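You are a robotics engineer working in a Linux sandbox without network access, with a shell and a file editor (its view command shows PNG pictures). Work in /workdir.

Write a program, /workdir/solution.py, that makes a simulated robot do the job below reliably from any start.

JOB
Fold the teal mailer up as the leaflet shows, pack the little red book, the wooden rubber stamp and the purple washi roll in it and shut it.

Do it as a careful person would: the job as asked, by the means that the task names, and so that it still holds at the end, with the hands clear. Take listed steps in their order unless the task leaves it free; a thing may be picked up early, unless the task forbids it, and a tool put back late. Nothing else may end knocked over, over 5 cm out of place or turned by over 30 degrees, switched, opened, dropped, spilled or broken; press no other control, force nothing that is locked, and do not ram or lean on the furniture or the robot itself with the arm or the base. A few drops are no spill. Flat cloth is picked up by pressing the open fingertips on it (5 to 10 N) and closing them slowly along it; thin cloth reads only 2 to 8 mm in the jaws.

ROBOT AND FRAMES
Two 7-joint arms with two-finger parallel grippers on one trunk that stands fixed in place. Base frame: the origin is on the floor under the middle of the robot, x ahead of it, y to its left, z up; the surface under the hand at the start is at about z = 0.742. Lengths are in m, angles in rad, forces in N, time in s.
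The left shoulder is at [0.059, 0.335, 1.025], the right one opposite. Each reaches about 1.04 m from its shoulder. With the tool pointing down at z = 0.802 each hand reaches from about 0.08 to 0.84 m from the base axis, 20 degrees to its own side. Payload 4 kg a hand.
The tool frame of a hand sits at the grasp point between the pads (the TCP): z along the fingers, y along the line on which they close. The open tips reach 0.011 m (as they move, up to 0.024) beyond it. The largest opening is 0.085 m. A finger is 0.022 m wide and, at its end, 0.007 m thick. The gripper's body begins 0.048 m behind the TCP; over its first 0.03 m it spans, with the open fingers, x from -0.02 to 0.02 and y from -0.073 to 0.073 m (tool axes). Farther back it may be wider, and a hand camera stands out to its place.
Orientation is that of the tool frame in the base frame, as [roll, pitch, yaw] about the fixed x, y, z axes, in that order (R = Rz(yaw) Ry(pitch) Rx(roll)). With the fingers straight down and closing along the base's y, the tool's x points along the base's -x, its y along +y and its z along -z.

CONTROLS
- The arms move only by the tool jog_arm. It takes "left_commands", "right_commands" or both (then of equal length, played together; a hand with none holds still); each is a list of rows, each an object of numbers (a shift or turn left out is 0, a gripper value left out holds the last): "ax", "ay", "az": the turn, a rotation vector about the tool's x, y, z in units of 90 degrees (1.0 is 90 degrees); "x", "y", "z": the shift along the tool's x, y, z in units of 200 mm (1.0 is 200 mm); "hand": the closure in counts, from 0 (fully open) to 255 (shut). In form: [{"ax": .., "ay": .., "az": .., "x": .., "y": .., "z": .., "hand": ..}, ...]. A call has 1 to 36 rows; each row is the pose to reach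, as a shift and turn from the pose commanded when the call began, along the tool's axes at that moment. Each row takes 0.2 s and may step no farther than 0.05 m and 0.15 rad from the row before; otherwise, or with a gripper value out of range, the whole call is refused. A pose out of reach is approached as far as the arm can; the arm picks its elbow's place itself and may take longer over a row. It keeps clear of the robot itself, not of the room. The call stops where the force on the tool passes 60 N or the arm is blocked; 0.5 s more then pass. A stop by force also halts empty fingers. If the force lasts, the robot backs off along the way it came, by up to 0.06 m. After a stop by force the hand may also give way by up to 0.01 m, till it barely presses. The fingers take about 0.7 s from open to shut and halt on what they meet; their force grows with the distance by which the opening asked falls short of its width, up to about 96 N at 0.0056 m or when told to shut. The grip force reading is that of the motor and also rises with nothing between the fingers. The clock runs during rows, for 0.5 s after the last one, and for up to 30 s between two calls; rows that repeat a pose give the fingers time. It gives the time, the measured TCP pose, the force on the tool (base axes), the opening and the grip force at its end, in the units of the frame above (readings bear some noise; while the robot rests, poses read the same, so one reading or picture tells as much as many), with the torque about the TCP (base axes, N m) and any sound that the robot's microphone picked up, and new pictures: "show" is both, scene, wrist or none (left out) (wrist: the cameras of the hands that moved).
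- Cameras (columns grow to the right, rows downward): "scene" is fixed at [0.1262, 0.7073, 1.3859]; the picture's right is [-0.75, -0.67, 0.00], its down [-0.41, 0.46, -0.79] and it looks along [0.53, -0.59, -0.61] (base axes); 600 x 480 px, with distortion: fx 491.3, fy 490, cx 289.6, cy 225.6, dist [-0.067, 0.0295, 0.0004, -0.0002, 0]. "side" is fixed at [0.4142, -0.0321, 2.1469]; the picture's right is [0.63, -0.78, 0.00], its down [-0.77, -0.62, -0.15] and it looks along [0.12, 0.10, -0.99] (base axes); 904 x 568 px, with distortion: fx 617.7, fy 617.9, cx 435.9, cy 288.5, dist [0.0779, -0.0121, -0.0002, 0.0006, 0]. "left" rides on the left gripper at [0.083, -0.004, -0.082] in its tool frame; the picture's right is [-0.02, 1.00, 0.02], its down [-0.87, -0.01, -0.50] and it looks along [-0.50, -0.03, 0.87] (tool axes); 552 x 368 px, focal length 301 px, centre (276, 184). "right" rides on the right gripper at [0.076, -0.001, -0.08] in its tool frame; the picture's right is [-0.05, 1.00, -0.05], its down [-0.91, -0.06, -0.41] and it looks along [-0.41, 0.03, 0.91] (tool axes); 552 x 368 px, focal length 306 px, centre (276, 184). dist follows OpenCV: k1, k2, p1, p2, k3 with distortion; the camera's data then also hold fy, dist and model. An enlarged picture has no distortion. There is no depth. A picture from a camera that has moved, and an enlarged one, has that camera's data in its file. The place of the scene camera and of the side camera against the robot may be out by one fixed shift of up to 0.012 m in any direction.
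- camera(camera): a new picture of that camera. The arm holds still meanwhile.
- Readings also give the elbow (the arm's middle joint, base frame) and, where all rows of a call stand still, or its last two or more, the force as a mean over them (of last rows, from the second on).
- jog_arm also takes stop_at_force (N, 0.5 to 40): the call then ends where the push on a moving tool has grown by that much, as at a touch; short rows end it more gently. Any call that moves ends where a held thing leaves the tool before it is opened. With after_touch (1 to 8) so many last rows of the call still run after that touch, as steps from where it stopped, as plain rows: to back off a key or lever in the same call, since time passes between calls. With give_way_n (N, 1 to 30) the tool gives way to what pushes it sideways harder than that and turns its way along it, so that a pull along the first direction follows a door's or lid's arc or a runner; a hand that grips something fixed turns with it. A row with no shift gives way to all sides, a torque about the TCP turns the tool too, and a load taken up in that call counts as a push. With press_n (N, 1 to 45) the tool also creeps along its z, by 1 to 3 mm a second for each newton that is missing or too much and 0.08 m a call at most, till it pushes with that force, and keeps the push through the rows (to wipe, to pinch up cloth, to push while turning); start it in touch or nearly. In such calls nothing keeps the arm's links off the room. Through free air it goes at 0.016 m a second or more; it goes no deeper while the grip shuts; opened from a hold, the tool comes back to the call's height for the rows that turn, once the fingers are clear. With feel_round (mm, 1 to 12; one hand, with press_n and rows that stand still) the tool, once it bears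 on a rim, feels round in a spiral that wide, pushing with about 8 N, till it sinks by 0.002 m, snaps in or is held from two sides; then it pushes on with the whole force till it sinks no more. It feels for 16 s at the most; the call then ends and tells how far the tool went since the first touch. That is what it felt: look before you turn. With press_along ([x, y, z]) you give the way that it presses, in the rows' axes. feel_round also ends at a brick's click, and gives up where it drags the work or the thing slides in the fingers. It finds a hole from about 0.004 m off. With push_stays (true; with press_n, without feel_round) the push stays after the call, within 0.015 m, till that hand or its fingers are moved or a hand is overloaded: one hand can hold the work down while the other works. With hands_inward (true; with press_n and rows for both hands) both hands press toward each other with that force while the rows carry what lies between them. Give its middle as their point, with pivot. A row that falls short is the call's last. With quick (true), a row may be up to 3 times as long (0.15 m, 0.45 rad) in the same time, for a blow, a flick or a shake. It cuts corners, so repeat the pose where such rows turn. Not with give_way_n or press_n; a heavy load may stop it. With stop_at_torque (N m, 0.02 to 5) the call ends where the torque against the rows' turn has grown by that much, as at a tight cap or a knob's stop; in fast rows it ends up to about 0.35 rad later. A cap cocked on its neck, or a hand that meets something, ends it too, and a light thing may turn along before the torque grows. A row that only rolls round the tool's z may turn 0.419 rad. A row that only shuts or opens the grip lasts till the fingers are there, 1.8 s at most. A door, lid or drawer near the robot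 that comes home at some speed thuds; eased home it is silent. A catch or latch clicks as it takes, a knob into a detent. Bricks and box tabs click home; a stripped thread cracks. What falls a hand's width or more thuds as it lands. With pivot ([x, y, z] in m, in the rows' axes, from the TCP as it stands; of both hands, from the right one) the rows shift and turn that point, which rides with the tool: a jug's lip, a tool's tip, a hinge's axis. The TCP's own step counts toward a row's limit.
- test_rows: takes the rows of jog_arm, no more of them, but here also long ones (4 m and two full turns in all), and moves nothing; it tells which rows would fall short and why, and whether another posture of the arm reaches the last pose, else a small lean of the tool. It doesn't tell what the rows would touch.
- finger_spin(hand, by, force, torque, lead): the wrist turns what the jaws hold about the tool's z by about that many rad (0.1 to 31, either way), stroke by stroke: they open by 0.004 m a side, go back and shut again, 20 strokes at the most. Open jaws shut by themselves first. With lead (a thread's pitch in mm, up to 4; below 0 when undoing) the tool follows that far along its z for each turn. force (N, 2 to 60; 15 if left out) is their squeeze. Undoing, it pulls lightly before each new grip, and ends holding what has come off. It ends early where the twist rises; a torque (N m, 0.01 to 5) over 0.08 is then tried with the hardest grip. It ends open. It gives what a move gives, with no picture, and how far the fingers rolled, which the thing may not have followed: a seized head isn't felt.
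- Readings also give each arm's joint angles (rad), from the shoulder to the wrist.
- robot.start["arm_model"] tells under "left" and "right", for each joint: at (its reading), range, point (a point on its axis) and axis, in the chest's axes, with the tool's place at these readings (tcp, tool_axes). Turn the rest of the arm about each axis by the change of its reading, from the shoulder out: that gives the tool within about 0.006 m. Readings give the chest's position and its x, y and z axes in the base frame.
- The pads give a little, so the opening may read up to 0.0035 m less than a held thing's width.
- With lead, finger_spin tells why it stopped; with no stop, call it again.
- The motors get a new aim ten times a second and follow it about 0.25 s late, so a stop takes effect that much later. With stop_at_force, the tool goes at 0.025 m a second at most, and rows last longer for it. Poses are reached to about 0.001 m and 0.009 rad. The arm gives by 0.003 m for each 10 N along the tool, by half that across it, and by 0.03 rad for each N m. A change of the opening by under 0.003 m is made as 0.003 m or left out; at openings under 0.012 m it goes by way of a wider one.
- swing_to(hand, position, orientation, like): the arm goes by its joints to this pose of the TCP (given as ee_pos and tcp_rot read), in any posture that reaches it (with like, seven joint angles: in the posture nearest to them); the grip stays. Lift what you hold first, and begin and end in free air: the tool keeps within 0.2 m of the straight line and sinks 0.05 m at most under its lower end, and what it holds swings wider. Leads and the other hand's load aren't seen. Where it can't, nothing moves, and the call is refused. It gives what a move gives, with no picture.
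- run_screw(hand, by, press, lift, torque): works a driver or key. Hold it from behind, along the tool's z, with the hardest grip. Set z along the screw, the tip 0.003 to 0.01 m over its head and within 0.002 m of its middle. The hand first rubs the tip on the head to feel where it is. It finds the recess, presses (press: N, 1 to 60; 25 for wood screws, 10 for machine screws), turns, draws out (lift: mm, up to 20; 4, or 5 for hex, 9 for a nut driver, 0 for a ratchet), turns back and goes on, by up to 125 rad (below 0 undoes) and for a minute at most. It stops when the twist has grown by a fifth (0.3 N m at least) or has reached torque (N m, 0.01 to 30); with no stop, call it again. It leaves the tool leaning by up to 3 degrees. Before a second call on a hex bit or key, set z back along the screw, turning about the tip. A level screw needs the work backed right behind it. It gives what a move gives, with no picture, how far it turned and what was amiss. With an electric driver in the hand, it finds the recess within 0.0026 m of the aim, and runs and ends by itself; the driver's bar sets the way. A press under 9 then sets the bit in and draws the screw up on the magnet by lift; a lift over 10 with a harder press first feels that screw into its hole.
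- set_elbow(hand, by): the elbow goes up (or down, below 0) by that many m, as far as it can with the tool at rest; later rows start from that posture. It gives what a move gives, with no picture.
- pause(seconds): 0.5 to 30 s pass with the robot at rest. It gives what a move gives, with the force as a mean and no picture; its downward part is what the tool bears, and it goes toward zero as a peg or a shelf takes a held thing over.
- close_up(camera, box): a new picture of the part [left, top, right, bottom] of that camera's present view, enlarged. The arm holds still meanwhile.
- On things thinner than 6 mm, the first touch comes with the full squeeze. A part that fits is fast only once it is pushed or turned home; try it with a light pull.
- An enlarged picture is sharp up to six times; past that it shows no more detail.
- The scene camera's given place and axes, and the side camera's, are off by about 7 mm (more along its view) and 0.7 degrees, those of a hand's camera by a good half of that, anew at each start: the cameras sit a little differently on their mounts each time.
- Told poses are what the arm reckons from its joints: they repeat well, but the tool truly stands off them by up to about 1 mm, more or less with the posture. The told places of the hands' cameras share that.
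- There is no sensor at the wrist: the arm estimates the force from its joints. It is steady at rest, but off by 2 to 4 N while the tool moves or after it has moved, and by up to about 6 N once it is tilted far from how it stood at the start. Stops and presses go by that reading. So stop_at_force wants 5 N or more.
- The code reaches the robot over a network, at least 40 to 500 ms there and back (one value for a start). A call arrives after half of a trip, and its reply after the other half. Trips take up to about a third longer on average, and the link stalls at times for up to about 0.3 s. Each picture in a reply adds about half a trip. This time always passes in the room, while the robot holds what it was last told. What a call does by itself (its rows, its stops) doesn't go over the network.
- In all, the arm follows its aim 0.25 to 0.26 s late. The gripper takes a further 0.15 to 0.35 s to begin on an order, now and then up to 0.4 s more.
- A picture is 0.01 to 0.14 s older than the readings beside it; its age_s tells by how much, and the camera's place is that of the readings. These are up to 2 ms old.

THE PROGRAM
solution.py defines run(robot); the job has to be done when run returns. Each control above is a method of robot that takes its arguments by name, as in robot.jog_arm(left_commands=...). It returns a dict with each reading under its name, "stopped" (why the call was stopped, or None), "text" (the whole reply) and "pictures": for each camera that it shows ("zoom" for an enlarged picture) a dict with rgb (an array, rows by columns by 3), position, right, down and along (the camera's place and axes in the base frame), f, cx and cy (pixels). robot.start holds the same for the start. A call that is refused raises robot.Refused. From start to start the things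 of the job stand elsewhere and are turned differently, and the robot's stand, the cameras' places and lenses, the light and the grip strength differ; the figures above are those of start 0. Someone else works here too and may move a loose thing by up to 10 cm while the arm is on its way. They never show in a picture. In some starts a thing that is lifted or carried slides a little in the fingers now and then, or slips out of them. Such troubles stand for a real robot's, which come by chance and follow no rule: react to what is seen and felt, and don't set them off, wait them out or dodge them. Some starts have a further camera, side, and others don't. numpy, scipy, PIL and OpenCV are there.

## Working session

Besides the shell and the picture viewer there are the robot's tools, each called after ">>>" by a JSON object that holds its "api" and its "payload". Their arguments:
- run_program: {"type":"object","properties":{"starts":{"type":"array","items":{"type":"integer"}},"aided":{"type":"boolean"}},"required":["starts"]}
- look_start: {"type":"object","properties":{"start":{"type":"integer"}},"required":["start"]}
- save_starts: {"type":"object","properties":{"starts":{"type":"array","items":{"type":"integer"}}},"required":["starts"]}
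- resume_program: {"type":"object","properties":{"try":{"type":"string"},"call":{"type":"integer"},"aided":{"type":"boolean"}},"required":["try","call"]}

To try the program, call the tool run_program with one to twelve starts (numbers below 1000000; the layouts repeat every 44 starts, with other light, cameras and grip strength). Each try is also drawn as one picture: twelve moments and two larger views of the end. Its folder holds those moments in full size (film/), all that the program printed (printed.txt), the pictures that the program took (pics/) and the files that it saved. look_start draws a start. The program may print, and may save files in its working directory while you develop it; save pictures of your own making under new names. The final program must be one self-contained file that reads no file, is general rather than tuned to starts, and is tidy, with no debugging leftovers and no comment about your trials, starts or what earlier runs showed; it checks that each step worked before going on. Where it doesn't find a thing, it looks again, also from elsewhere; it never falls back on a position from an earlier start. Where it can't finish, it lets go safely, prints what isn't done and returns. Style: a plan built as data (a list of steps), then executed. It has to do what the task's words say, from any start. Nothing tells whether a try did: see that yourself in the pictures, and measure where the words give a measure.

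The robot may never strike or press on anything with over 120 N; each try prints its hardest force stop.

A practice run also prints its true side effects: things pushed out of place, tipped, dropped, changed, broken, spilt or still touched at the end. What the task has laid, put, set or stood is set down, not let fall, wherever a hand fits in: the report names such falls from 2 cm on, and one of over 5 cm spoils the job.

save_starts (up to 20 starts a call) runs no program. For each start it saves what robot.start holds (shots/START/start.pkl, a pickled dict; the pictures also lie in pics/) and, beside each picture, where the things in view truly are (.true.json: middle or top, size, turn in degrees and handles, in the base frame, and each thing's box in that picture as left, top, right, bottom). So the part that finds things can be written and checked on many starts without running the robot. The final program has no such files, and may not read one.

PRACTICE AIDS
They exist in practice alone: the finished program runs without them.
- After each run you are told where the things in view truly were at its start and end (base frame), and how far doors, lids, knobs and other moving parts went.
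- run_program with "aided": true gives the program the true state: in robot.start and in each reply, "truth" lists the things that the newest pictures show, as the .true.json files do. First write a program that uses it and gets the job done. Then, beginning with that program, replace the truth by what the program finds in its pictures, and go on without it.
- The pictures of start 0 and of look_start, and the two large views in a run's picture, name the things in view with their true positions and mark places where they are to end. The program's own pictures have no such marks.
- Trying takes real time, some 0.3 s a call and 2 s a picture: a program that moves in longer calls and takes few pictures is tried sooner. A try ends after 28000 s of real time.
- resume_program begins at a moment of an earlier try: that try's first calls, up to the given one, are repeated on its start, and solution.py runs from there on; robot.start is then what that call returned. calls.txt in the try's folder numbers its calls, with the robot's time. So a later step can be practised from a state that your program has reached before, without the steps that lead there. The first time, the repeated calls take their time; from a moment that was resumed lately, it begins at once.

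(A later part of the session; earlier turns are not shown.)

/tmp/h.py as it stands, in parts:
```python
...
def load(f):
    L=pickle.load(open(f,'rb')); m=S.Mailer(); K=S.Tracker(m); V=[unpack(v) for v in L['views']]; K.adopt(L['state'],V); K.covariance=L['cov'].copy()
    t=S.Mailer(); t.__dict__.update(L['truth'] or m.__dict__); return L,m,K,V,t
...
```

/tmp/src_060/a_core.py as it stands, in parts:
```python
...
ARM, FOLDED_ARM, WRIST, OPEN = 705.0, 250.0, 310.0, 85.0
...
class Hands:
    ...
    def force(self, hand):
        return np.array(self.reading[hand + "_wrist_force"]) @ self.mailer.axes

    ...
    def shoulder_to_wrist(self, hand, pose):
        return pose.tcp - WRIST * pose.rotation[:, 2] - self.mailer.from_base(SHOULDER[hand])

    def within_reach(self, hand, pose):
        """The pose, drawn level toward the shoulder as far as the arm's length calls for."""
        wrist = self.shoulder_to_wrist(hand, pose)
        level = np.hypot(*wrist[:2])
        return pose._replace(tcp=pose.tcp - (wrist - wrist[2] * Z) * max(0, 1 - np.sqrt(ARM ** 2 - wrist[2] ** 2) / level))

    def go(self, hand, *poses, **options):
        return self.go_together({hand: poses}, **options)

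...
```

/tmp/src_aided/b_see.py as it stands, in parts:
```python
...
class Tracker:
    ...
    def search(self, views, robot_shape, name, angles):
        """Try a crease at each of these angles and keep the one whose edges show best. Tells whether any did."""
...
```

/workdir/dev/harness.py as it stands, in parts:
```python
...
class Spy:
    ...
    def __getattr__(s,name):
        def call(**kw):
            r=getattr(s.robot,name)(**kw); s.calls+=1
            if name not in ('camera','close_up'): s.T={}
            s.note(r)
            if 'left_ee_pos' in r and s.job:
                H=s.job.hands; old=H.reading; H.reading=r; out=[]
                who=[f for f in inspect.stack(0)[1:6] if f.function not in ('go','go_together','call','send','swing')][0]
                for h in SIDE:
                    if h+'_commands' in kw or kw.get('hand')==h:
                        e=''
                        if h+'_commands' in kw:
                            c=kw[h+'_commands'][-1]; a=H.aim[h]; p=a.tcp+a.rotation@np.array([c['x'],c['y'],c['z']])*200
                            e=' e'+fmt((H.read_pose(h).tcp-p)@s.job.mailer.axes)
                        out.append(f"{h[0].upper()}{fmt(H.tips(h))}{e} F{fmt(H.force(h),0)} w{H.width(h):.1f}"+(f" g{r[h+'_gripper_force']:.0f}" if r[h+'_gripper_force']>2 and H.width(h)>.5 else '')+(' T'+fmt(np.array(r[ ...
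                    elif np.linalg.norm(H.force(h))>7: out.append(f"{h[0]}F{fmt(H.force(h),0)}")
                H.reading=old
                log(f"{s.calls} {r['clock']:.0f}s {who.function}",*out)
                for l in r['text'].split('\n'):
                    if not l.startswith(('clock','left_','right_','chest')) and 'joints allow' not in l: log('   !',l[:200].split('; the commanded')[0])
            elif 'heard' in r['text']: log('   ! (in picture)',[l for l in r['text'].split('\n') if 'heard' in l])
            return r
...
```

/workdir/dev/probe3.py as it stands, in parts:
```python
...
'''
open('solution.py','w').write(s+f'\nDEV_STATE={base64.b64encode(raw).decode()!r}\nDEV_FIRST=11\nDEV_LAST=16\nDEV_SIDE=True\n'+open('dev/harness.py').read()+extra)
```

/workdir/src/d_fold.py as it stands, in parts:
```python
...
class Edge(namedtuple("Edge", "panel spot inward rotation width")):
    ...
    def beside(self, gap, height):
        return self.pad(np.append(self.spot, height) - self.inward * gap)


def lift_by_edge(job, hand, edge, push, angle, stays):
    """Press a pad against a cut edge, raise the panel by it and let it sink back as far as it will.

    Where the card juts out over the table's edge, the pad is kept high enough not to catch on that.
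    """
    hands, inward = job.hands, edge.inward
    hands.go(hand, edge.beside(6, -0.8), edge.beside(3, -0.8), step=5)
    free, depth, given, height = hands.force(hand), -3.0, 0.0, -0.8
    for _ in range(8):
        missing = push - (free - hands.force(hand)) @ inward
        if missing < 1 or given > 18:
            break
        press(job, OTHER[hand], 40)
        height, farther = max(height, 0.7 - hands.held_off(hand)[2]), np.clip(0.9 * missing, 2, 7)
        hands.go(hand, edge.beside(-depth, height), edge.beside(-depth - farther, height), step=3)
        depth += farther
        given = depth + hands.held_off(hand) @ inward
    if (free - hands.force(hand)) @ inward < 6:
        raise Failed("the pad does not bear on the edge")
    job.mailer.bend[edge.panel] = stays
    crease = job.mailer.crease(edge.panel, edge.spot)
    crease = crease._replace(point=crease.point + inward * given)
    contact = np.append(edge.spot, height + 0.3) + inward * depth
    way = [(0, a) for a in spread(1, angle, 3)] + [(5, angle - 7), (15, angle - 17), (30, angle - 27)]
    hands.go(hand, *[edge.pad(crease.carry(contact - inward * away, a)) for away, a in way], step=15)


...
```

```bash
cd /workdir && python3 - <<'EOF'
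s=open('dev/harness.py').read()
s=s.replace("if r['stopped'] or 'approached as' in r['text'] else '')","if DEV_J or r['stopped'] or 'approached as' in r['text'] else '')")
open('dev/harness.py','w').write(s)
s=open('dev/b2').read()
s=s.replace("""DEV_SIDE={"SIDE" in os.environ}\\n'""","""DEV_SIDE={"SIDE" in os.environ}\\nDEV_J={"J" in os.environ}\\n'""")
open('dev/b2','w').write(s)
EOF
J=1 SIDE=1 dev/b2 5 && grep -n "^DEV_" solution.py | cut -c1-60; cat dev/s | head -20
```

```text
1783:DEV_STATE=''
1784:DEV_FIRST=0
1785:DEV_LAST=5
1786:DEV_SIDE=True
1787:DEV_J=True
#!/bin/bash
# dev/s RUN START first [last] : log of these steps
d=$(ls -d /workdir/runs/$(printf %03d $1)_start$2); echo "# $d" | sed 's/.workdir.runs.//'
awk -v a=$3 -v b=${4:-$3} '/^== /{p=($2>=a && $2<=b)} p' $d/log.txt | sed 's/ z-\?0 tilt 0//; s/   LOOK moved/ LOOK/; s/\([ (]\)-0\([ )]\)/\10\2/g' | cut -c1-170
```

>>> {"api": "run_program", "payload": {"starts": [2047,2049], "aided": true}}

```text
start 2047: the program ran to its end; ended at 82 s after 43 calls; force stops 0; side effects: mailer is still touched; picture: runs/081_start2047/film.png
truly, at the start (base frame, m): teal mailer middle [0.311, 0.249, 0.75], turned -87.0 degrees; little red book middle [0.556, -0.06, 0.762], turned 51.0 degrees; teal mailer inside top [0.315, 0.25, 0.751], turned -87.0 degrees; wooden rubber stamp middle [0.447, -0.069, 0.763], turned 16.0 degrees; purple washi roll middle [0.365, -0.065, 0.763], turned -48.0 degrees; teal mailer lid middle [0.5, 0.258, 0.75], turned to -0.0 degrees (shut 90.0, open 0.0); teal mailer back wall middle [0.406, 0.254, 0.75], turned to -0.0 degrees (shut 90.0, open 0.0); order board middle [0.466, -0.064, 0.756], turned -88.0 degrees; teal mailer left lid wing middle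 [0.495, 0.372, 0.75], turned to 0.0 degrees (shut 90.0, open 0.0); teal mailer left back ear middle [0.399, 0.375, 0.75], turned to 0.0 degrees (shut 90.0, open 0.0); teal mailer tuck flap middle [0.59, 0.262, 0.75], turned to -0.0 degrees (shut 90.0, open 0.0); teal mailer right lid wing middle [0.505, 0.144, 0.75], turned to 0.0 degrees (shut 90.0, open 0.0); teal mailer right back ear middle [0.41, 0.132, 0.75], turned to 0.0 degrees (shut 90.0, open 0.0); teal mailer left outer wall middle [0.305, 0.384, 0.75], turned to -0.0 degrees (shut 90.0, open 0.0); teal mailer right inner wall middle [0.32, 0.035, 0.75], turned to 0.0 degrees (shut 90.0, open 0.0); teal mailer left wall top middle [0.303, 0.424, 0.75], turned to 0.0 degrees (shut 90.0, open 0.0)
truly, at the end (base frame, m): teal mailer middle [0.432, 0.29, 0.75], turned -69.0 degrees; little red book middle [0.556, -0.06, 0.762], turned 51.0 degrees; teal mailer inside top [0.436, 0.291, 0.751], turned -69.0 degrees; wooden rubber stamp middle [0.447, -0.069, 0.763], turned 16.0 degrees; purple washi roll middle [0.365, -0.065, 0.763], turned -48.0 degrees; teal mailer front wall middle [0.381, 0.27, 0.786], turned to 96.6 degrees (shut 90.0, open 0.0); teal mailer back wall middle [0.521, 0.324, 0.75], turned to 0.0 degrees (shut 90.0, open 0.0); teal mailer right front ear middle [0.403, 0.157, 0.787], turned to -44.8 degrees (shut 90.0, open 0.0); teal mailer left back ear middle [0.477, 0.437, 0.75], turned to 0.0 degrees (shut 90.0, open 0.0); teal mailer left outer wall middle [0.384, 0.416, 0.75], turned to 0.0 degrees (shut 90.0, open 0.0); teal mailer right outer wall middle [0.48, 0.163, 0.75], turned to 0.0 degrees (shut 90.0, open 0.0); teal mailer left front ear middle [0.323, 0.37, 0.787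], turned to -44.8 degrees (shut 90.0, open 0.0); teal mailer lid middle [0.609, 0.357, 0.75], turned to -0.0 degrees (shut 90.0, open 0.0); teal mailer left wall top middle [0.37, 0.453, 0.75], turned to 0.0 degrees (shut 90.0, open 0.0); teal mailer right back ear middle [0.563, 0.21, 0.75], turned to 0.0 degrees (shut 90.0, open 0.0); teal mailer right wall top middle [0.494, 0.126, 0.75], turned to 0.1 degrees (shut 90.0, open 0.0)
truly, parts that move: teal mailer lid turns from 90 (shut) to 0 (open) degrees: -0 at the start, -0 to -0 on the way, -0 at the end; teal mailer back wall turns from 90 (shut) to 0 (open) degrees: -0 at the start, -0 to -0 on the way, 0 at the end; teal mailer left lid wing turns from 90 (shut) to 0 (open) degrees: 0 at the start, 0 to 0 on the way, 0 at the end; teal mailer left back ear turns from 90 (shut) to 0 (open) degrees: 0 at the start, 0 to 0 on the way, 0 at the end; teal mailer tuck flap turns from 90 (shut) to 0 (open) degrees: -0 at the start, -0 to -0 on the way, -0 at the end; teal mailer right lid wing turns from 90 (shut) to 0 (open) degrees: 0 at the start, 0 to 0 on the way, 0 at the end; teal mailer right back ear turns from 90 (shut) to 0 (open) degrees: 0 at the start, 0 to 0 on the way, 0 at the end; teal mailer left outer wall turns from 90 (shut) to 0 (open) degrees: -0 at the start, -0 to -0 on the way, 0 at the end

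start 2049: the program ran to its end; ended at 123 s after 74 calls; force stops 1, the hardest at 60 N; side effects: mailer is still touched; picture: runs/081_start2049/film.png
truly, at the start (base frame, m): teal mailer middle [0.446, 0.297, 0.744], turned -77.0 degrees; little red book middle [0.575, -0.17, 0.757], turned -45.0 degrees; teal mailer inside top [0.45, 0.297, 0.746], turned -77.0 degrees; wooden rubber stamp middle [0.504, -0.123, 0.757], turned 11.0 degrees; purple washi roll middle [0.427, -0.131, 0.757], turned -33.0 degrees; teal mailer back wall middle [0.539, 0.318, 0.744], turned to -0.0 degrees (shut 90.0, open 0.0); teal mailer left back ear middle [0.511, 0.436, 0.744], turned to 0.0 degrees (shut 90.0, open 0.0); teal mailer left outer wall middle [0.416, 0.428, 0.744], turned to -0.0 degrees (shut 90.0, open 0.0); teal mailer lid middle [0.631, 0.338, 0.744], turned to -0.0 degrees (shut 90.0, open 0.0); teal mailer left lid wing middle [0.605, 0.45, 0.744], turned to 0.0 degrees (shut 90.0, open 0.0); teal mailer left wall top middle [0.407, 0.467, 0.744], turned to 0.0 degrees (shut 90.0, open 0.0); order board middle [0.502, -0.149, 0.75], turned -96.0 degrees; teal mailer right back ear middle [0.564, 0.199, 0.744], turned to 0.0 degrees (shut 90.0, open 0.0); teal mailer left inner wall middle [0.399, 0.505, 0.744], turned to 0.0 degrees (shut 90.0, open 0.0); teal mailer front wall middle [0.353, 0.276, 0.744], turned to 0.0 degrees (shut 90.0, open 0.0); teal mailer left front ear middle [0.327, 0.394, 0.744], turned to -0.0 degrees (shut 90.0, open 0.0)
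truly, at the end (base frame, m): teal mailer middle [0.431, 0.278, 0.744], turned -69.0 degrees; little red book middle [0.575, -0.17, 0.757], turned -45.0 degrees; teal mailer inside top [0.435, 0.28, 0.746], turned -69.0 degrees; wooden rubber stamp middle [0.504, -0.123, 0.757], turned 11.0 degrees; purple washi roll middle [0.427, -0.131, 0.757], turned -33.0 degrees; teal mailer front wall middle [0.38, 0.258, 0.78], turned to 95.7 degrees (shut 90.0, open 0.0); teal mailer back wall middle [0.521, 0.313, 0.744], turned to 0.0 degrees (shut 90.0, open 0.0); teal mailer right front ear middle [0.404, 0.146, 0.781], turned to -44.3 degrees (shut 90.0, open 0.0); teal mailer left back ear middle [0.475, 0.426, 0.744], turned to 0.1 degrees (shut 90.0, open 0.0); teal mailer left outer wall middle [0.383, 0.404, 0.744], turned to 0.0 degrees (shut 90.0, open 0.0); teal mailer right outer wall middle [0.48, 0.153, 0.744], turned to 0.0 degrees (shut 90.0, open 0.0); teal mailer left front ear middle [0.321, 0.358, 0.781], turned to -44.3 degrees (shut 90.0, open 0.0); teal mailer lid middle [0.608, 0.347, 0.744], turned to -0.0 degrees (shut 90.0, open 0.0); teal mailer right back ear middle [0.563, 0.199, 0.744], turned to 0.0 degrees (shut 90.0, open 0.0); teal mailer left wall top middle [0.368, 0.441, 0.744], turned to 0.0 degrees (shut 90.0, open 0.0); teal mailer right wall top middle [0.495, 0.115, 0.744], turned to 0.1 degrees (shut 90.0, open 0.0)
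truly, parts that move: teal mailer back wall turns from 90 (shut) to 0 (open) degrees: -0 at the start, -0 to -0 on the way, 0 at the end; teal mailer left back ear turns from 90 (shut) to 0 (open) degrees: 0 at the start, 0 to 0.1 on the way, 0.1 at the end; teal mailer left outer wall turns from 90 (shut) to 0 (open) degrees: -0 at the start, -0 to -0 on the way, 0 at the end; teal mailer lid turns from 90 (shut) to 0 (open) degrees: -0 at the start, -0 to -0 on the way, -0 at the end; teal mailer left lid wing turns from 90 (shut) to 0 (open) degrees: 0 at the start, 0 to 0 on the way, 0 at the end; teal mailer left wall top turns from 90 (shut) to 0 (open) degrees: 0 at the start, 0 to 0.1 on the way, 0 at the end; teal mailer right back ear turns from 90 (shut) to 0 (open) degrees: 0 at the start, 0 to 0 on the way, 0 at the end; teal mailer left inner wall turns from 90 (shut) to 0 (open) degrees: 0 at the start, 0 to 0 on the way, 0 at the end
```

```bash
cd /workdir && cp dev/final_076.py solution.py; cut -c1-230 runs/081_start2047/log.txt | head -50; echo; cut -c1-230 runs/081_start2049/log.txt | sed -n 14,45p
```

```text
== 0 bring the arms to their usual posture
== 1 find the blank
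== 2 find the things to pack
0   FIND book 0.80 (233 -320 22 48) w53.6 ERR(-5 -1 -1 -0 -0) 
0   FIND stamp 0.78 (124 -324 23 -76) w48.4 ERR(-5 -0 -2 0 0) 
0   FIND roll 0.93 (41 -316 22 -2) w48.0 ERR(-6 -0 -2 0 2) 
== 3 measure where the blank lies
1 8s go_freely L(-30.0 104.8 189.8) e(-0.1 -0.2 -0.3) F(0 -2 -2) w85.1 J(-1.3 -0.2 -1.0 2.3 -0.2 1.0 2.8) R(-30.4 -184.8 189.4) e(-0.4 0.2 -0.7) F(-0 -1 -0) w85.1 J(0.9 0.4 -0.2 1.6 0.1 1.1 1.3)
4   LOOK moved(5 0 -0) 1.00 zerr-3.1
5 14s go_freely L(60.1 105.6 90.0) e(0.1 0.6 -0.0) F(2 -2 0) w85.1 J(-2.4 -0.8 -1.7 2.2 -1.0 1.1 0.9) R(59.9 -185.2 89.6) e(-0.1 -0.2 -0.4) F(-1 1 1) w85.1 J(1.2 0.7 0.5 1.6 -0.4 0.9 -0.9)
8   LOOK moved(-0 -0 0) 0.98
9 18s survey L(35.1 70.1 15.8) e(0.1 0.1 -0.2) F(1 -1 0) w0.0 J(-2.3 -0.9 -1.8 2.4 -1.2 0.9 1.0) R(-35.1 -170.3 15.9) e(-0.0 -0.4 -0.1) F(-1 1 -0) w0.0 J(1.3 0.7 0.4 1.8 -0.4 0.7 -1.0)
10 19s survey L(35.6 70.1 5.3) e(0.6 0.2 6.3) F(-2 -2 18) w0.0 J(-2.3 -0.9 -1.9 2.4 -1.2 0.9 1.0) R(-34.9 -170.0 5.3) e(0.1 -0.1 6.3) F(-4 -4 14) w0.0 J(1.3 0.8 0.4 1.8 -0.5 0.7 -1.0)
11 20s survey L(34.7 70.1 58.9) e(-0.3 0.1 -0.1) F(0 -0 0) w0.0 J(-2.2 -0.8 -1.7 2.3 -1.0 1.0 0.8) R(-35.0 -169.7 59.6) e(-0.0 0.2 0.6) F(-1 -0 -1) w0.0 J(1.4 0.7 0.5 1.8 -0.4 0.8 -1.0)
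== 4 turn the blank to face the robot
12 22s go_freely L(-78.3 164.6 17.6) e(-0.3 0.7 0.0) F(1 -0 -1) w0.0 J(-2.7 -0.9 -1.9 2.4 -0.9 0.9 1.4) R(-77.9 -163.8 17.0) e(0.1 0.2 -0.6) F(1 -1 0) w0.0 J(1.1 0.8 0.2 1.7 -0.5 0.9 -0.6)
13 29s square_up L(-5.6 170.6 52.4) e(-0.0 0.1 -0.1) F(2 -1 -1) w0.0 J(-2.7 -0.9 -1.8 2.1 -0.8 1.2 1.0) R(90.4 -142.7 52.7) e(0.2 0.1 0.2) F(-1 1 -1) w0.0 J(0.9 1.0 0.2 1.0 -0.3 1.4 -0.3)
16   LOOK moved(-2 -4 -0) 0.96 zerr-0.5
== 5 raise the front wall
17 35s go_freely L(42.1 12.6 15.3) e(0.1 0.6 -0.5) F(-1 -1 2) w0.0 J(-3.0 -0.9 -2.2 2.1 -1.4 1.3 -0.3) R(-118.0 -30.0 17.6) e(-0.3 0.0 -0.1) F(0 -1 -0) w44.8 J(1.5 1.0 0.7 1.3 -0.6 0.9 -2.0)
18 36s hold_down L(42.2 12.3 8.6) e(0.2 0.5 15.6) F(-7 3 37) w0.0 J(-3.0 -1.0 -2.2 2.1 -1.4 1.4 -0.2)
21   LOOK moved(0 0 -0) 0.98
22 39s lift_by_edge lF(-6 3 37) R(-114.5 -29.5 3.6) e(-1.7 0.5 1.7) F(-2 -2 3) w45.1 J(1.5 1.0 0.6 1.3 -0.6 0.9 -2.0)
23 40s lift_by_edge lF(-6 3 36) R(-108.5 -29.3 3.6) e(-2.6 0.7 1.6) F(-5 0 4) w45.6 g3 J(1.5 1.0 0.6 1.3 -0.6 0.9 -2.0)
24 42s lift_by_edge lF(-4 4 35) R(-105.8 -29.2 3.4) e(-6.7 0.8 1.3) F(-10 -3 5) w46.4 g6 J(1.5 1.0 0.6 1.3 -0.6 0.9 -2.0)
25 42s press L(43.9 12.5 8.3) e(1.8 1.0 17.6) F(-5 5 42) w0.0 J(-3.0 -1.0 -2.2 2.1 -1.4 1.4 -0.2) rF(-10 -3 5)
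26 44s lift_by_edge lF(-2 5 40) R(-102.6 -28.8 3.2) e(-10.3 1.2 1.0) F(-15 -5 5) w47.2 g8 J(1.4 1.0 0.6 1.3 -0.6 1.0 -2.0)
27 46s lift_by_edge lF(-1 5 40) R(-101.5 -28.7 3.0) e(-13.3 1.4 0.4) F(-20 -6 7) w48.3 g10 J(1.4 1.0 0.6 1.2 -0.6 1.0 -2.0)
28 55s lift_by_edge lF(1 5 39) R(-75.0 -28.8 58.2) e(25.0 1.1 0.5) F(-2 0 1) w45.6 J(0.8 1.1 -0.9 1.1 0.9 1.2 -2.8)
   ! right hand out of reach, approached as far as the arm can: row 26 (row 26: the arm would meet the other arm; short by 0.008 m and 0.0 rad)
29 57s lift_by_edge lF(1 4 39) R(-97.2 -31.3 57.0) e(2.4 -1.3 -0.6) F(1 -1 -2) w44.8 J(0.7 1.1 -1.1 1.2 1.1 1.3 -3.0)
32   LOOK moved(8 1 1) 0.98 front=25
33 63s raise_front lF(2 4 38) R(9.6 -42.5 41.1) e(-3.0 0.0 6.4) F(-11 -3 10) w46.4 g6 J(0.5 1.3 -1.2 1.1 1.1 1.1 -2.6)
34 65s crease_down lF(2 4 39) R(12.4 -42.6 37.0) e(-2.7 -0.0 6.7) F(-12 -4 10) w46.7 g6 J(0.5 1.3 -1.2 1.1 1.1 1.1 -2.6)
35 67s crease_down lF(2 4 39) R(16.2 -42.6 30.4) e(-1.1 -0.1 4.8) F(-9 -3 6) w46.1 g5 J(0.5 1.3 -1.2 1.1 1.1 1.1 -2.6)
36 69s crease_down lF(2 4 39) R(17.4 -42.8 27.8) e(-1.5 -0.3 7.0) F(-10 -3 10) w46.4 g5 J(0.5 1.3 -1.2 1.1 1.1 1.1 -2.6)
37 71s crease_down lF(2 4 38) R(18.1 -42.8 26.3) e(-1.9 -0.3 10.4) F(-12 -6 15) w46.7 g7 J(0.5 1.3 -1.2 1.1 1.1 1.1 -2.6)
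38 72s crease_down lF(2 4 38) R(18.4 -42.7 25.7) e(-2.3 -0.2 14.7) F(-14 -7 20) w47.2 g8 J(0.5 1.3 -1.2 1.1 1.1 1.1 -2.6)
39 78s crease_down lF(2 4 38) R(18.6 -42.7 25.7) e(-2.2 -0.1 14.7) F(-13 -7 20) w47.2 g8 J(0.5 1.3 -1.2 1.0 1.1 1.1 -2.6)
40 81s raise_front lF(1 4 39) R(-64.8 -37.3 54.9) e(2.6 -2.1 -0.1) F(-1 1 -0) w44.8 J(0.6 1.1 -1.1 1.2 1.1 1.2 -2.9)
43   LOOK moved(-0 -0 0) 0.96 front=98 lfe=-45 rfe=-44

11 30s survey L(35.3 70.4 1.0) e(0.3 0.4 2.0) F(-0 0 7) w0.0 J(-0.4 0.7 -0.4 2.0 0.5 0.5 -0.7) R(-34.6 -169.4 2.0) e(0.4 0.7 3.0) F(-2 -1 6) w0.0 J(0.9 1.0 0.2 1.2 -0.2 0.9 -1.1)
12 31s press L(35.3 70.4 0.9) e(0.3 0.4 4.7) F(-2 0 14) w0.0 J(-0.4 0.7 -0.4 2.0 0.5 0.5 -0.7)
13 32s press lF(-2 1 14) R(-34.5 -169.4 1.9) e(0.4 0.7 6.1) F(-4 -2 11) w0.0 J(0.9 1.0 0.2 1.2 -0.2 0.9 -1.1)
14 33s survey L(34.6 70.0 56.7) e(-0.4 0.0 0.5) F(2 -2 0) w0.0 J(-0.4 0.6 -0.5 1.9 0.4 0.7 -0.6) R(-35.7 -170.1 56.1) e(-0.7 -0.1 0.3) F(1 0 2) w0.0 J(0.9 0.9 0.2 1.2 -0.2 1.1 -1.1)
== 4 turn the blank to face the robot
15 35s go_freely L(77.8 164.2 17.4) e(-0.1 0.2 -0.1) F(2 -2 2) w0.0 J(-0.5 0.6 -0.2 2.1 0.6 0.1 -0.5) R(78.5 -163.6 17.2) e(0.5 0.4 -0.3) F(1 1 1) w0.0 J(0.9 1.0 0.1 1.1 0.1 0.8 -0.7)
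16 40s square_up L(29.7 150.4 52.4) e(-0.3 -0.1 -0.1) F(2 -0 -1) w0.0 J(-0.4 0.5 -0.1 2.3 0.5 0.2 -0.6) R(70.3 -174.6 53.1) e(0.1 0.3 0.5) F(0 0 -0) w0.0 J(0.9 0.9 0.1 1.2 0.1 0.8 -0.5)
19   LOOK moved(0 4 -0) 1.00 zerr-0.1
== 5 raise the front wall
20 45s go_freely L(41.3 12.1 15.3) e(-0.7 0.2 -0.5) F(-1 1 0) w0.0 J(-0.8 0.8 -0.6 2.1 -0.5 0.3 -1.0) R(-117.7 -29.4 17.4) e(-0.0 0.5 -0.4) F(0 0 2) w44.9 J(1.4 0.9 0.4 1.4 -0.3 0.8 -2.1)
21 47s hold_down L(41.3 12.3 8.0) e(-0.7 0.4 15.1) F(-4 5 39) w0.0 J(-0.8 0.8 -0.6 2.1 -0.5 0.3 -1.0)
24   LOOK moved(0 -0 -0) 0.99
25 50s lift_by_edge lF(-4 4 38) R(-115.1 -29.3 1.8) e(-2.4 0.7 -0.2) F(-3 0 3) w45.5 J(1.4 0.9 0.4 1.4 -0.3 0.8 -2.1)
26 51s lift_by_edge lF(-4 4 38) R(-114.5 -29.3 1.4) e(-8.4 0.8 -2.4) F(-11 -0 2) w46.9 g6 J(1.4 1.0 0.4 1.4 -0.3 0.8 -2.1)
27 53s lift_by_edge lF(-4 4 38) R(-113.8 -29.7 1.2) e(-14.4 0.4 -4.8) F(-18 -2 -0) w47.9 g8 J(1.4 1.0 0.4 1.3 -0.3 0.8 -2.1)
28 54s lift_by_edge lF(-3 5 38) R(-95.0 -32.1 9.5) e(1.9 -2.1 1.7) F(2 -1 1) w44.9 J(1.3 1.0 0.4 1.3 -0.3 0.9 -2.1)
29 56s lift_by_edge lF(-3 5 38) R(-89.9 -29.6 8.2) e(-0.2 0.5 0.4) F(-0 -1 1) w44.9 J(1.3 1.0 0.4 1.3 -0.3 0.9 -2.1)
32   LOOK moved(-0 -0 0) 1.00
33 59s go_freely lF(-3 5 39) R(-117.3 -29.8 18.4) e(0.4 0.2 0.7) F(-1 2 1) w44.9 J(1.4 0.9 0.4 1.4 -0.3 0.8 -2.1)
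34 61s lift_by_edge lF(-3 5 38) R(-115.1 -29.7 2.3) e(-2.3 0.4 0.3) F(-2 0 3) w45.5 J(1.4 0.9 0.4 1.4 -0.3 0.8 -2.1)
35 63s lift_by_edge lF(-3 4 38) R(-114.2 -29.5 2.4) e(-8.1 0.6 -0.9) F(-10 -1 2) w46.9 g6 J(1.4 1.0 0.4 1.4 -0.3 0.8 -2.1)
36 64s lift_by_edge lF(-3 5 38) R(-107.2 -29.1 3.9) e(-8.1 0.9 -0.5) F(-12 -1 4) w46.9 g6 J(1.4 1.0 0.4 1.3 -0.3 0.8 -2.1)
37 66s lift_by_edge lF(-4 5 38) R(-90.1 -31.7 6.5) e(1.6 -1.7 2.3) F(1 -3 6) w45.2 J(1.3 1.0 0.4 1.3 -0.3 0.9 -2.1)
40   LOOK moved(0 -0 0) 1.00
41 69s go_freely lF(-4 5 39) R(-117.9 -29.8 18.0) e(-0.3 0.2 0.3) F(1 -0 3) w44.9 J(1.4 0.9 0.4 1.4 -0.3 0.8 -2.1)
42 71s lift_by_edge lF(-4 5 38) R(-115.8 -30.1 2.4) e(-3.0 -0.1 0.4) F(-4 -1 4) w45.5 g2 J(1.4 0.9 0.4 1.4 -0.3 0.8 -2.1)
43 72s lift_by_edge lF(-4 5 38) R(-114.7 -30.2 2.2) e(-8.6 -0.0 -1.0) F(-11 -3 5) w46.9 g7 J(1.4 1.0 0.4 1.4 -0.3 0.8 -2.1)
44 74s lift_by_edge R(-106.5 -29.3 4.0) e(-7.4 0.7 -0.2) F(2 -0 2) w44.9 J(1.4 1.0 0.4 1.3 -0.3 0.8 -2.1)
   ! stops so far: 1, the hardest at 60 N
   ! stopped in row 4 (left hand): the force on the tool passed its limit at 60 N (the readings are from after the stop)
47   LOOK moved(2 1 1) 1.00
48 76s let_go L(39.5 11.4 22.3) e(-0.3 -1.3 -1.3) F(-1 1 -2) w0.0 J(-0.8 0.8 -0.6 2.1 -0.5 0.4 -1.0)
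```

```bash
cd /workdir && grep -n "within_reach\|FOLDED_ARM\|shoulder_to_wrist" src/*.py | cut -c1-190; python3 - <<'EOF'
import glob,pickle,numpy as np,re
U=np.array((-0.3, 0.5, -0.8, 1.5, 0.4, 1.4, 2.5))
rows=[]
for f in glob.glob('shots/*/start.pkl'):
    s=pickle.load(open(f,'rb'))
    for h in ('left','right'):
        j=np.array(s[h+'_joint angles']); rows.append((h,f.split('/')[1],np.abs(j-U).max()>1.4,j))
print(len(rows))
for h in ('left','right'):
    J=np.array([r[3] for r in rows if r[0]==h and not r[2]]); print(h,len(J),J.min(0),J.max(0))
# first lift call per crease: held-off, and number of attempts
out=[]
for f in sorted(glob.glob('runs/0[5-8]*/log.txt')):
    t=open(f).read()
    m=re.search(r'== \d+ raise the front wall\n(.*?)(\n== |\Z)',t,re.S)
    if not m: continue
    L=m[1].split('\n'); first=[i for i,l in enumerate(L) if 'lift_by_edge' in l and not re.search('lift_by_edge|press|!',L[i-1])]
    if not first: continue
    e=re.search(r'R\(([^)]*)\) e\(([^)]*)\)',L[first[0]])
    out.append((float(e[2].split()[2]),float(e[2].split()[0]),len(first),f.split('/')[1]))
out.sort()
print(len(out)); print([o for o in out if o[0]<0.9 or o[2]>1]); print(np.histogram([o[0] for o in out],np.arange(-1,4,.25)))
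EOF
```

```text
src/a_core.py:161:ARM, FOLDED_ARM, WRIST, OPEN = 705.0, 250.0, 310.0, 85.0
src/a_core.py:252:    def shoulder_to_wrist(self, hand, pose):
src/a_core.py:255:    def within_reach(self, hand, pose):
src/a_core.py:257:        wrist = self.shoulder_to_wrist(hand, pose)
src/e_pack.py:47:    cramped = {c: np.hypot(*hands.shoulder_to_wrist("right", pose)[:2]) < FOLDED_ARM for c, pose in poses.items()}
src/z_plan.py:83:        travel(job, height, **{hand: hands.within_reach(hand, place) for hand, place in places.items()})
88
left 35 [-0.89   0.22  -1.464  1.332  0.136  1.225  2.409] [ 0.175  0.621 -0.524  1.632  0.585  1.538  2.813]
right 44 [-0.733  0.311 -1.41   1.187  0.007  1.155  2.321] [ 0.799  0.759 -0.019  1.611  0.756  1.527  2.635]
53
[(-0.3, -0.7, 1, '059_start10'), (-0.2, -2.4, 3, '081_start2049'), (-0.2, -0.4, 1, '061_start31'), (-0.2, -0.2, 1, '053_start138'), (-0.1, -1.1, 2, '053_start106'), (-0.0, -0.9, 1, '054_start106'), (0.0, 0.4, 1, '054_start138'), (0.1, -0.4, 1, '053_start75'), (0.1, 0.1, 1, '068_start1003'), (0.3, -0.8, 1, '054_start132'), (0.4, -0.8, 1, '068_start1012'), (0.4, -0.7, 1, '054_start176'), (0.5, -3.5, 1, '052_start69'), (0.5, -0.4, 5, '053_start132'), (1.7, -1.3, 4, '061_start19')]
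(array([ 0,  0,  1,  4,  4,  3,  2,  1,  2,  5, 20,  4,  7,  0,  0,  0,  0,
        0,  0]), array([-1.  , -0.75, -0.5 , -0.25,  0.  ,  0.25,  0.5 ,  0.75,  1.  ,
        1.25,  1.5 ,  1.75,  2.  ,  2.25,  2.5 ,  2.75,  3.  ,  3.25,
        3.5 ,  3.75]))
```

```bash
cd /workdir && python3 - <<'EOF'
def sub(f,a,b):
    s=open(f).read(); assert s.count(a)==1,(f,a); open(f,'w').write(s.replace(a,b))
sub('src/a_core.py',"ARM, FOLDED_ARM, WRIST, OPEN = 705.0, 250.0, 310.0, 85.0","ARM, BENT_ARM, FOLDED_ARM, WRIST, OPEN = 705.0, 350.0, 250.0, 310.0, 85.0")
sub('src/a_core.py','''        """The pose, drawn level toward the shoulder as far as the arm's length calls for."""
        wrist = self.shoulder_to_wrist(hand, pose)
        level = np.hypot(*wrist[:2])
        return pose._replace(tcp=pose.tcp - (wrist - wrist[2] * Z) * max(0, 1 - np.sqrt(ARM ** 2 - wrist[2] ** 2) / level))
''','''        """The pose, moved level so that the arm is neither overstretched nor tips back over its shoulder."""
        wrist = self.shoulder_to_wrist(hand, pose)
        level = np.hypot(*wrist[:2])
        easy = np.clip(level, BENT_ARM, np.sqrt(ARM ** 2 - wrist[2] ** 2))
        return pose._replace(tcp=pose.tcp + (wrist - wrist[2] * Z) * (easy / level - 1))
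''')
sub('src/d_fold.py','''def lift_by_edge(job, hand, edge, push, angle, stays):
''','''def lower_beside(job, hand, edge):
    """Set a pad down beside a cut edge, stepping over the table's edge if it meets that. Tells the pad's height."""
    hands = job.hands
    hands.go(hand, edge.beside(6, -0.8), edge.beside(3, -0.8), step=5)
    held_off = hands.held_off(hand)
    if held_off[2] > 0.9 or held_off @ edge.inward > -1.2:
        return -0.8
    hands.go(hand, edge.beside(9, -0.8), edge.beside(9, 3), edge.beside(2.5, 3), edge.beside(2.5, 0.2), step=2)
    return 0.2


def lift_by_edge(job, hand, edge, push, angle, stays):
''')
sub('src/d_fold.py','''    hands.go(hand, edge.beside(6, -0.8), edge.beside(3, -0.8), step=5)
    free, depth, given, height = hands.force(hand), -3.0, 0.0, -0.8
''','''    height = lower_beside(job, hand, edge)
    free, depth, given = hands.force(hand), -3.0, 0.0
''')
EOF
J=1 SIDE=1 dev/b2
```

```text
(no output)
```

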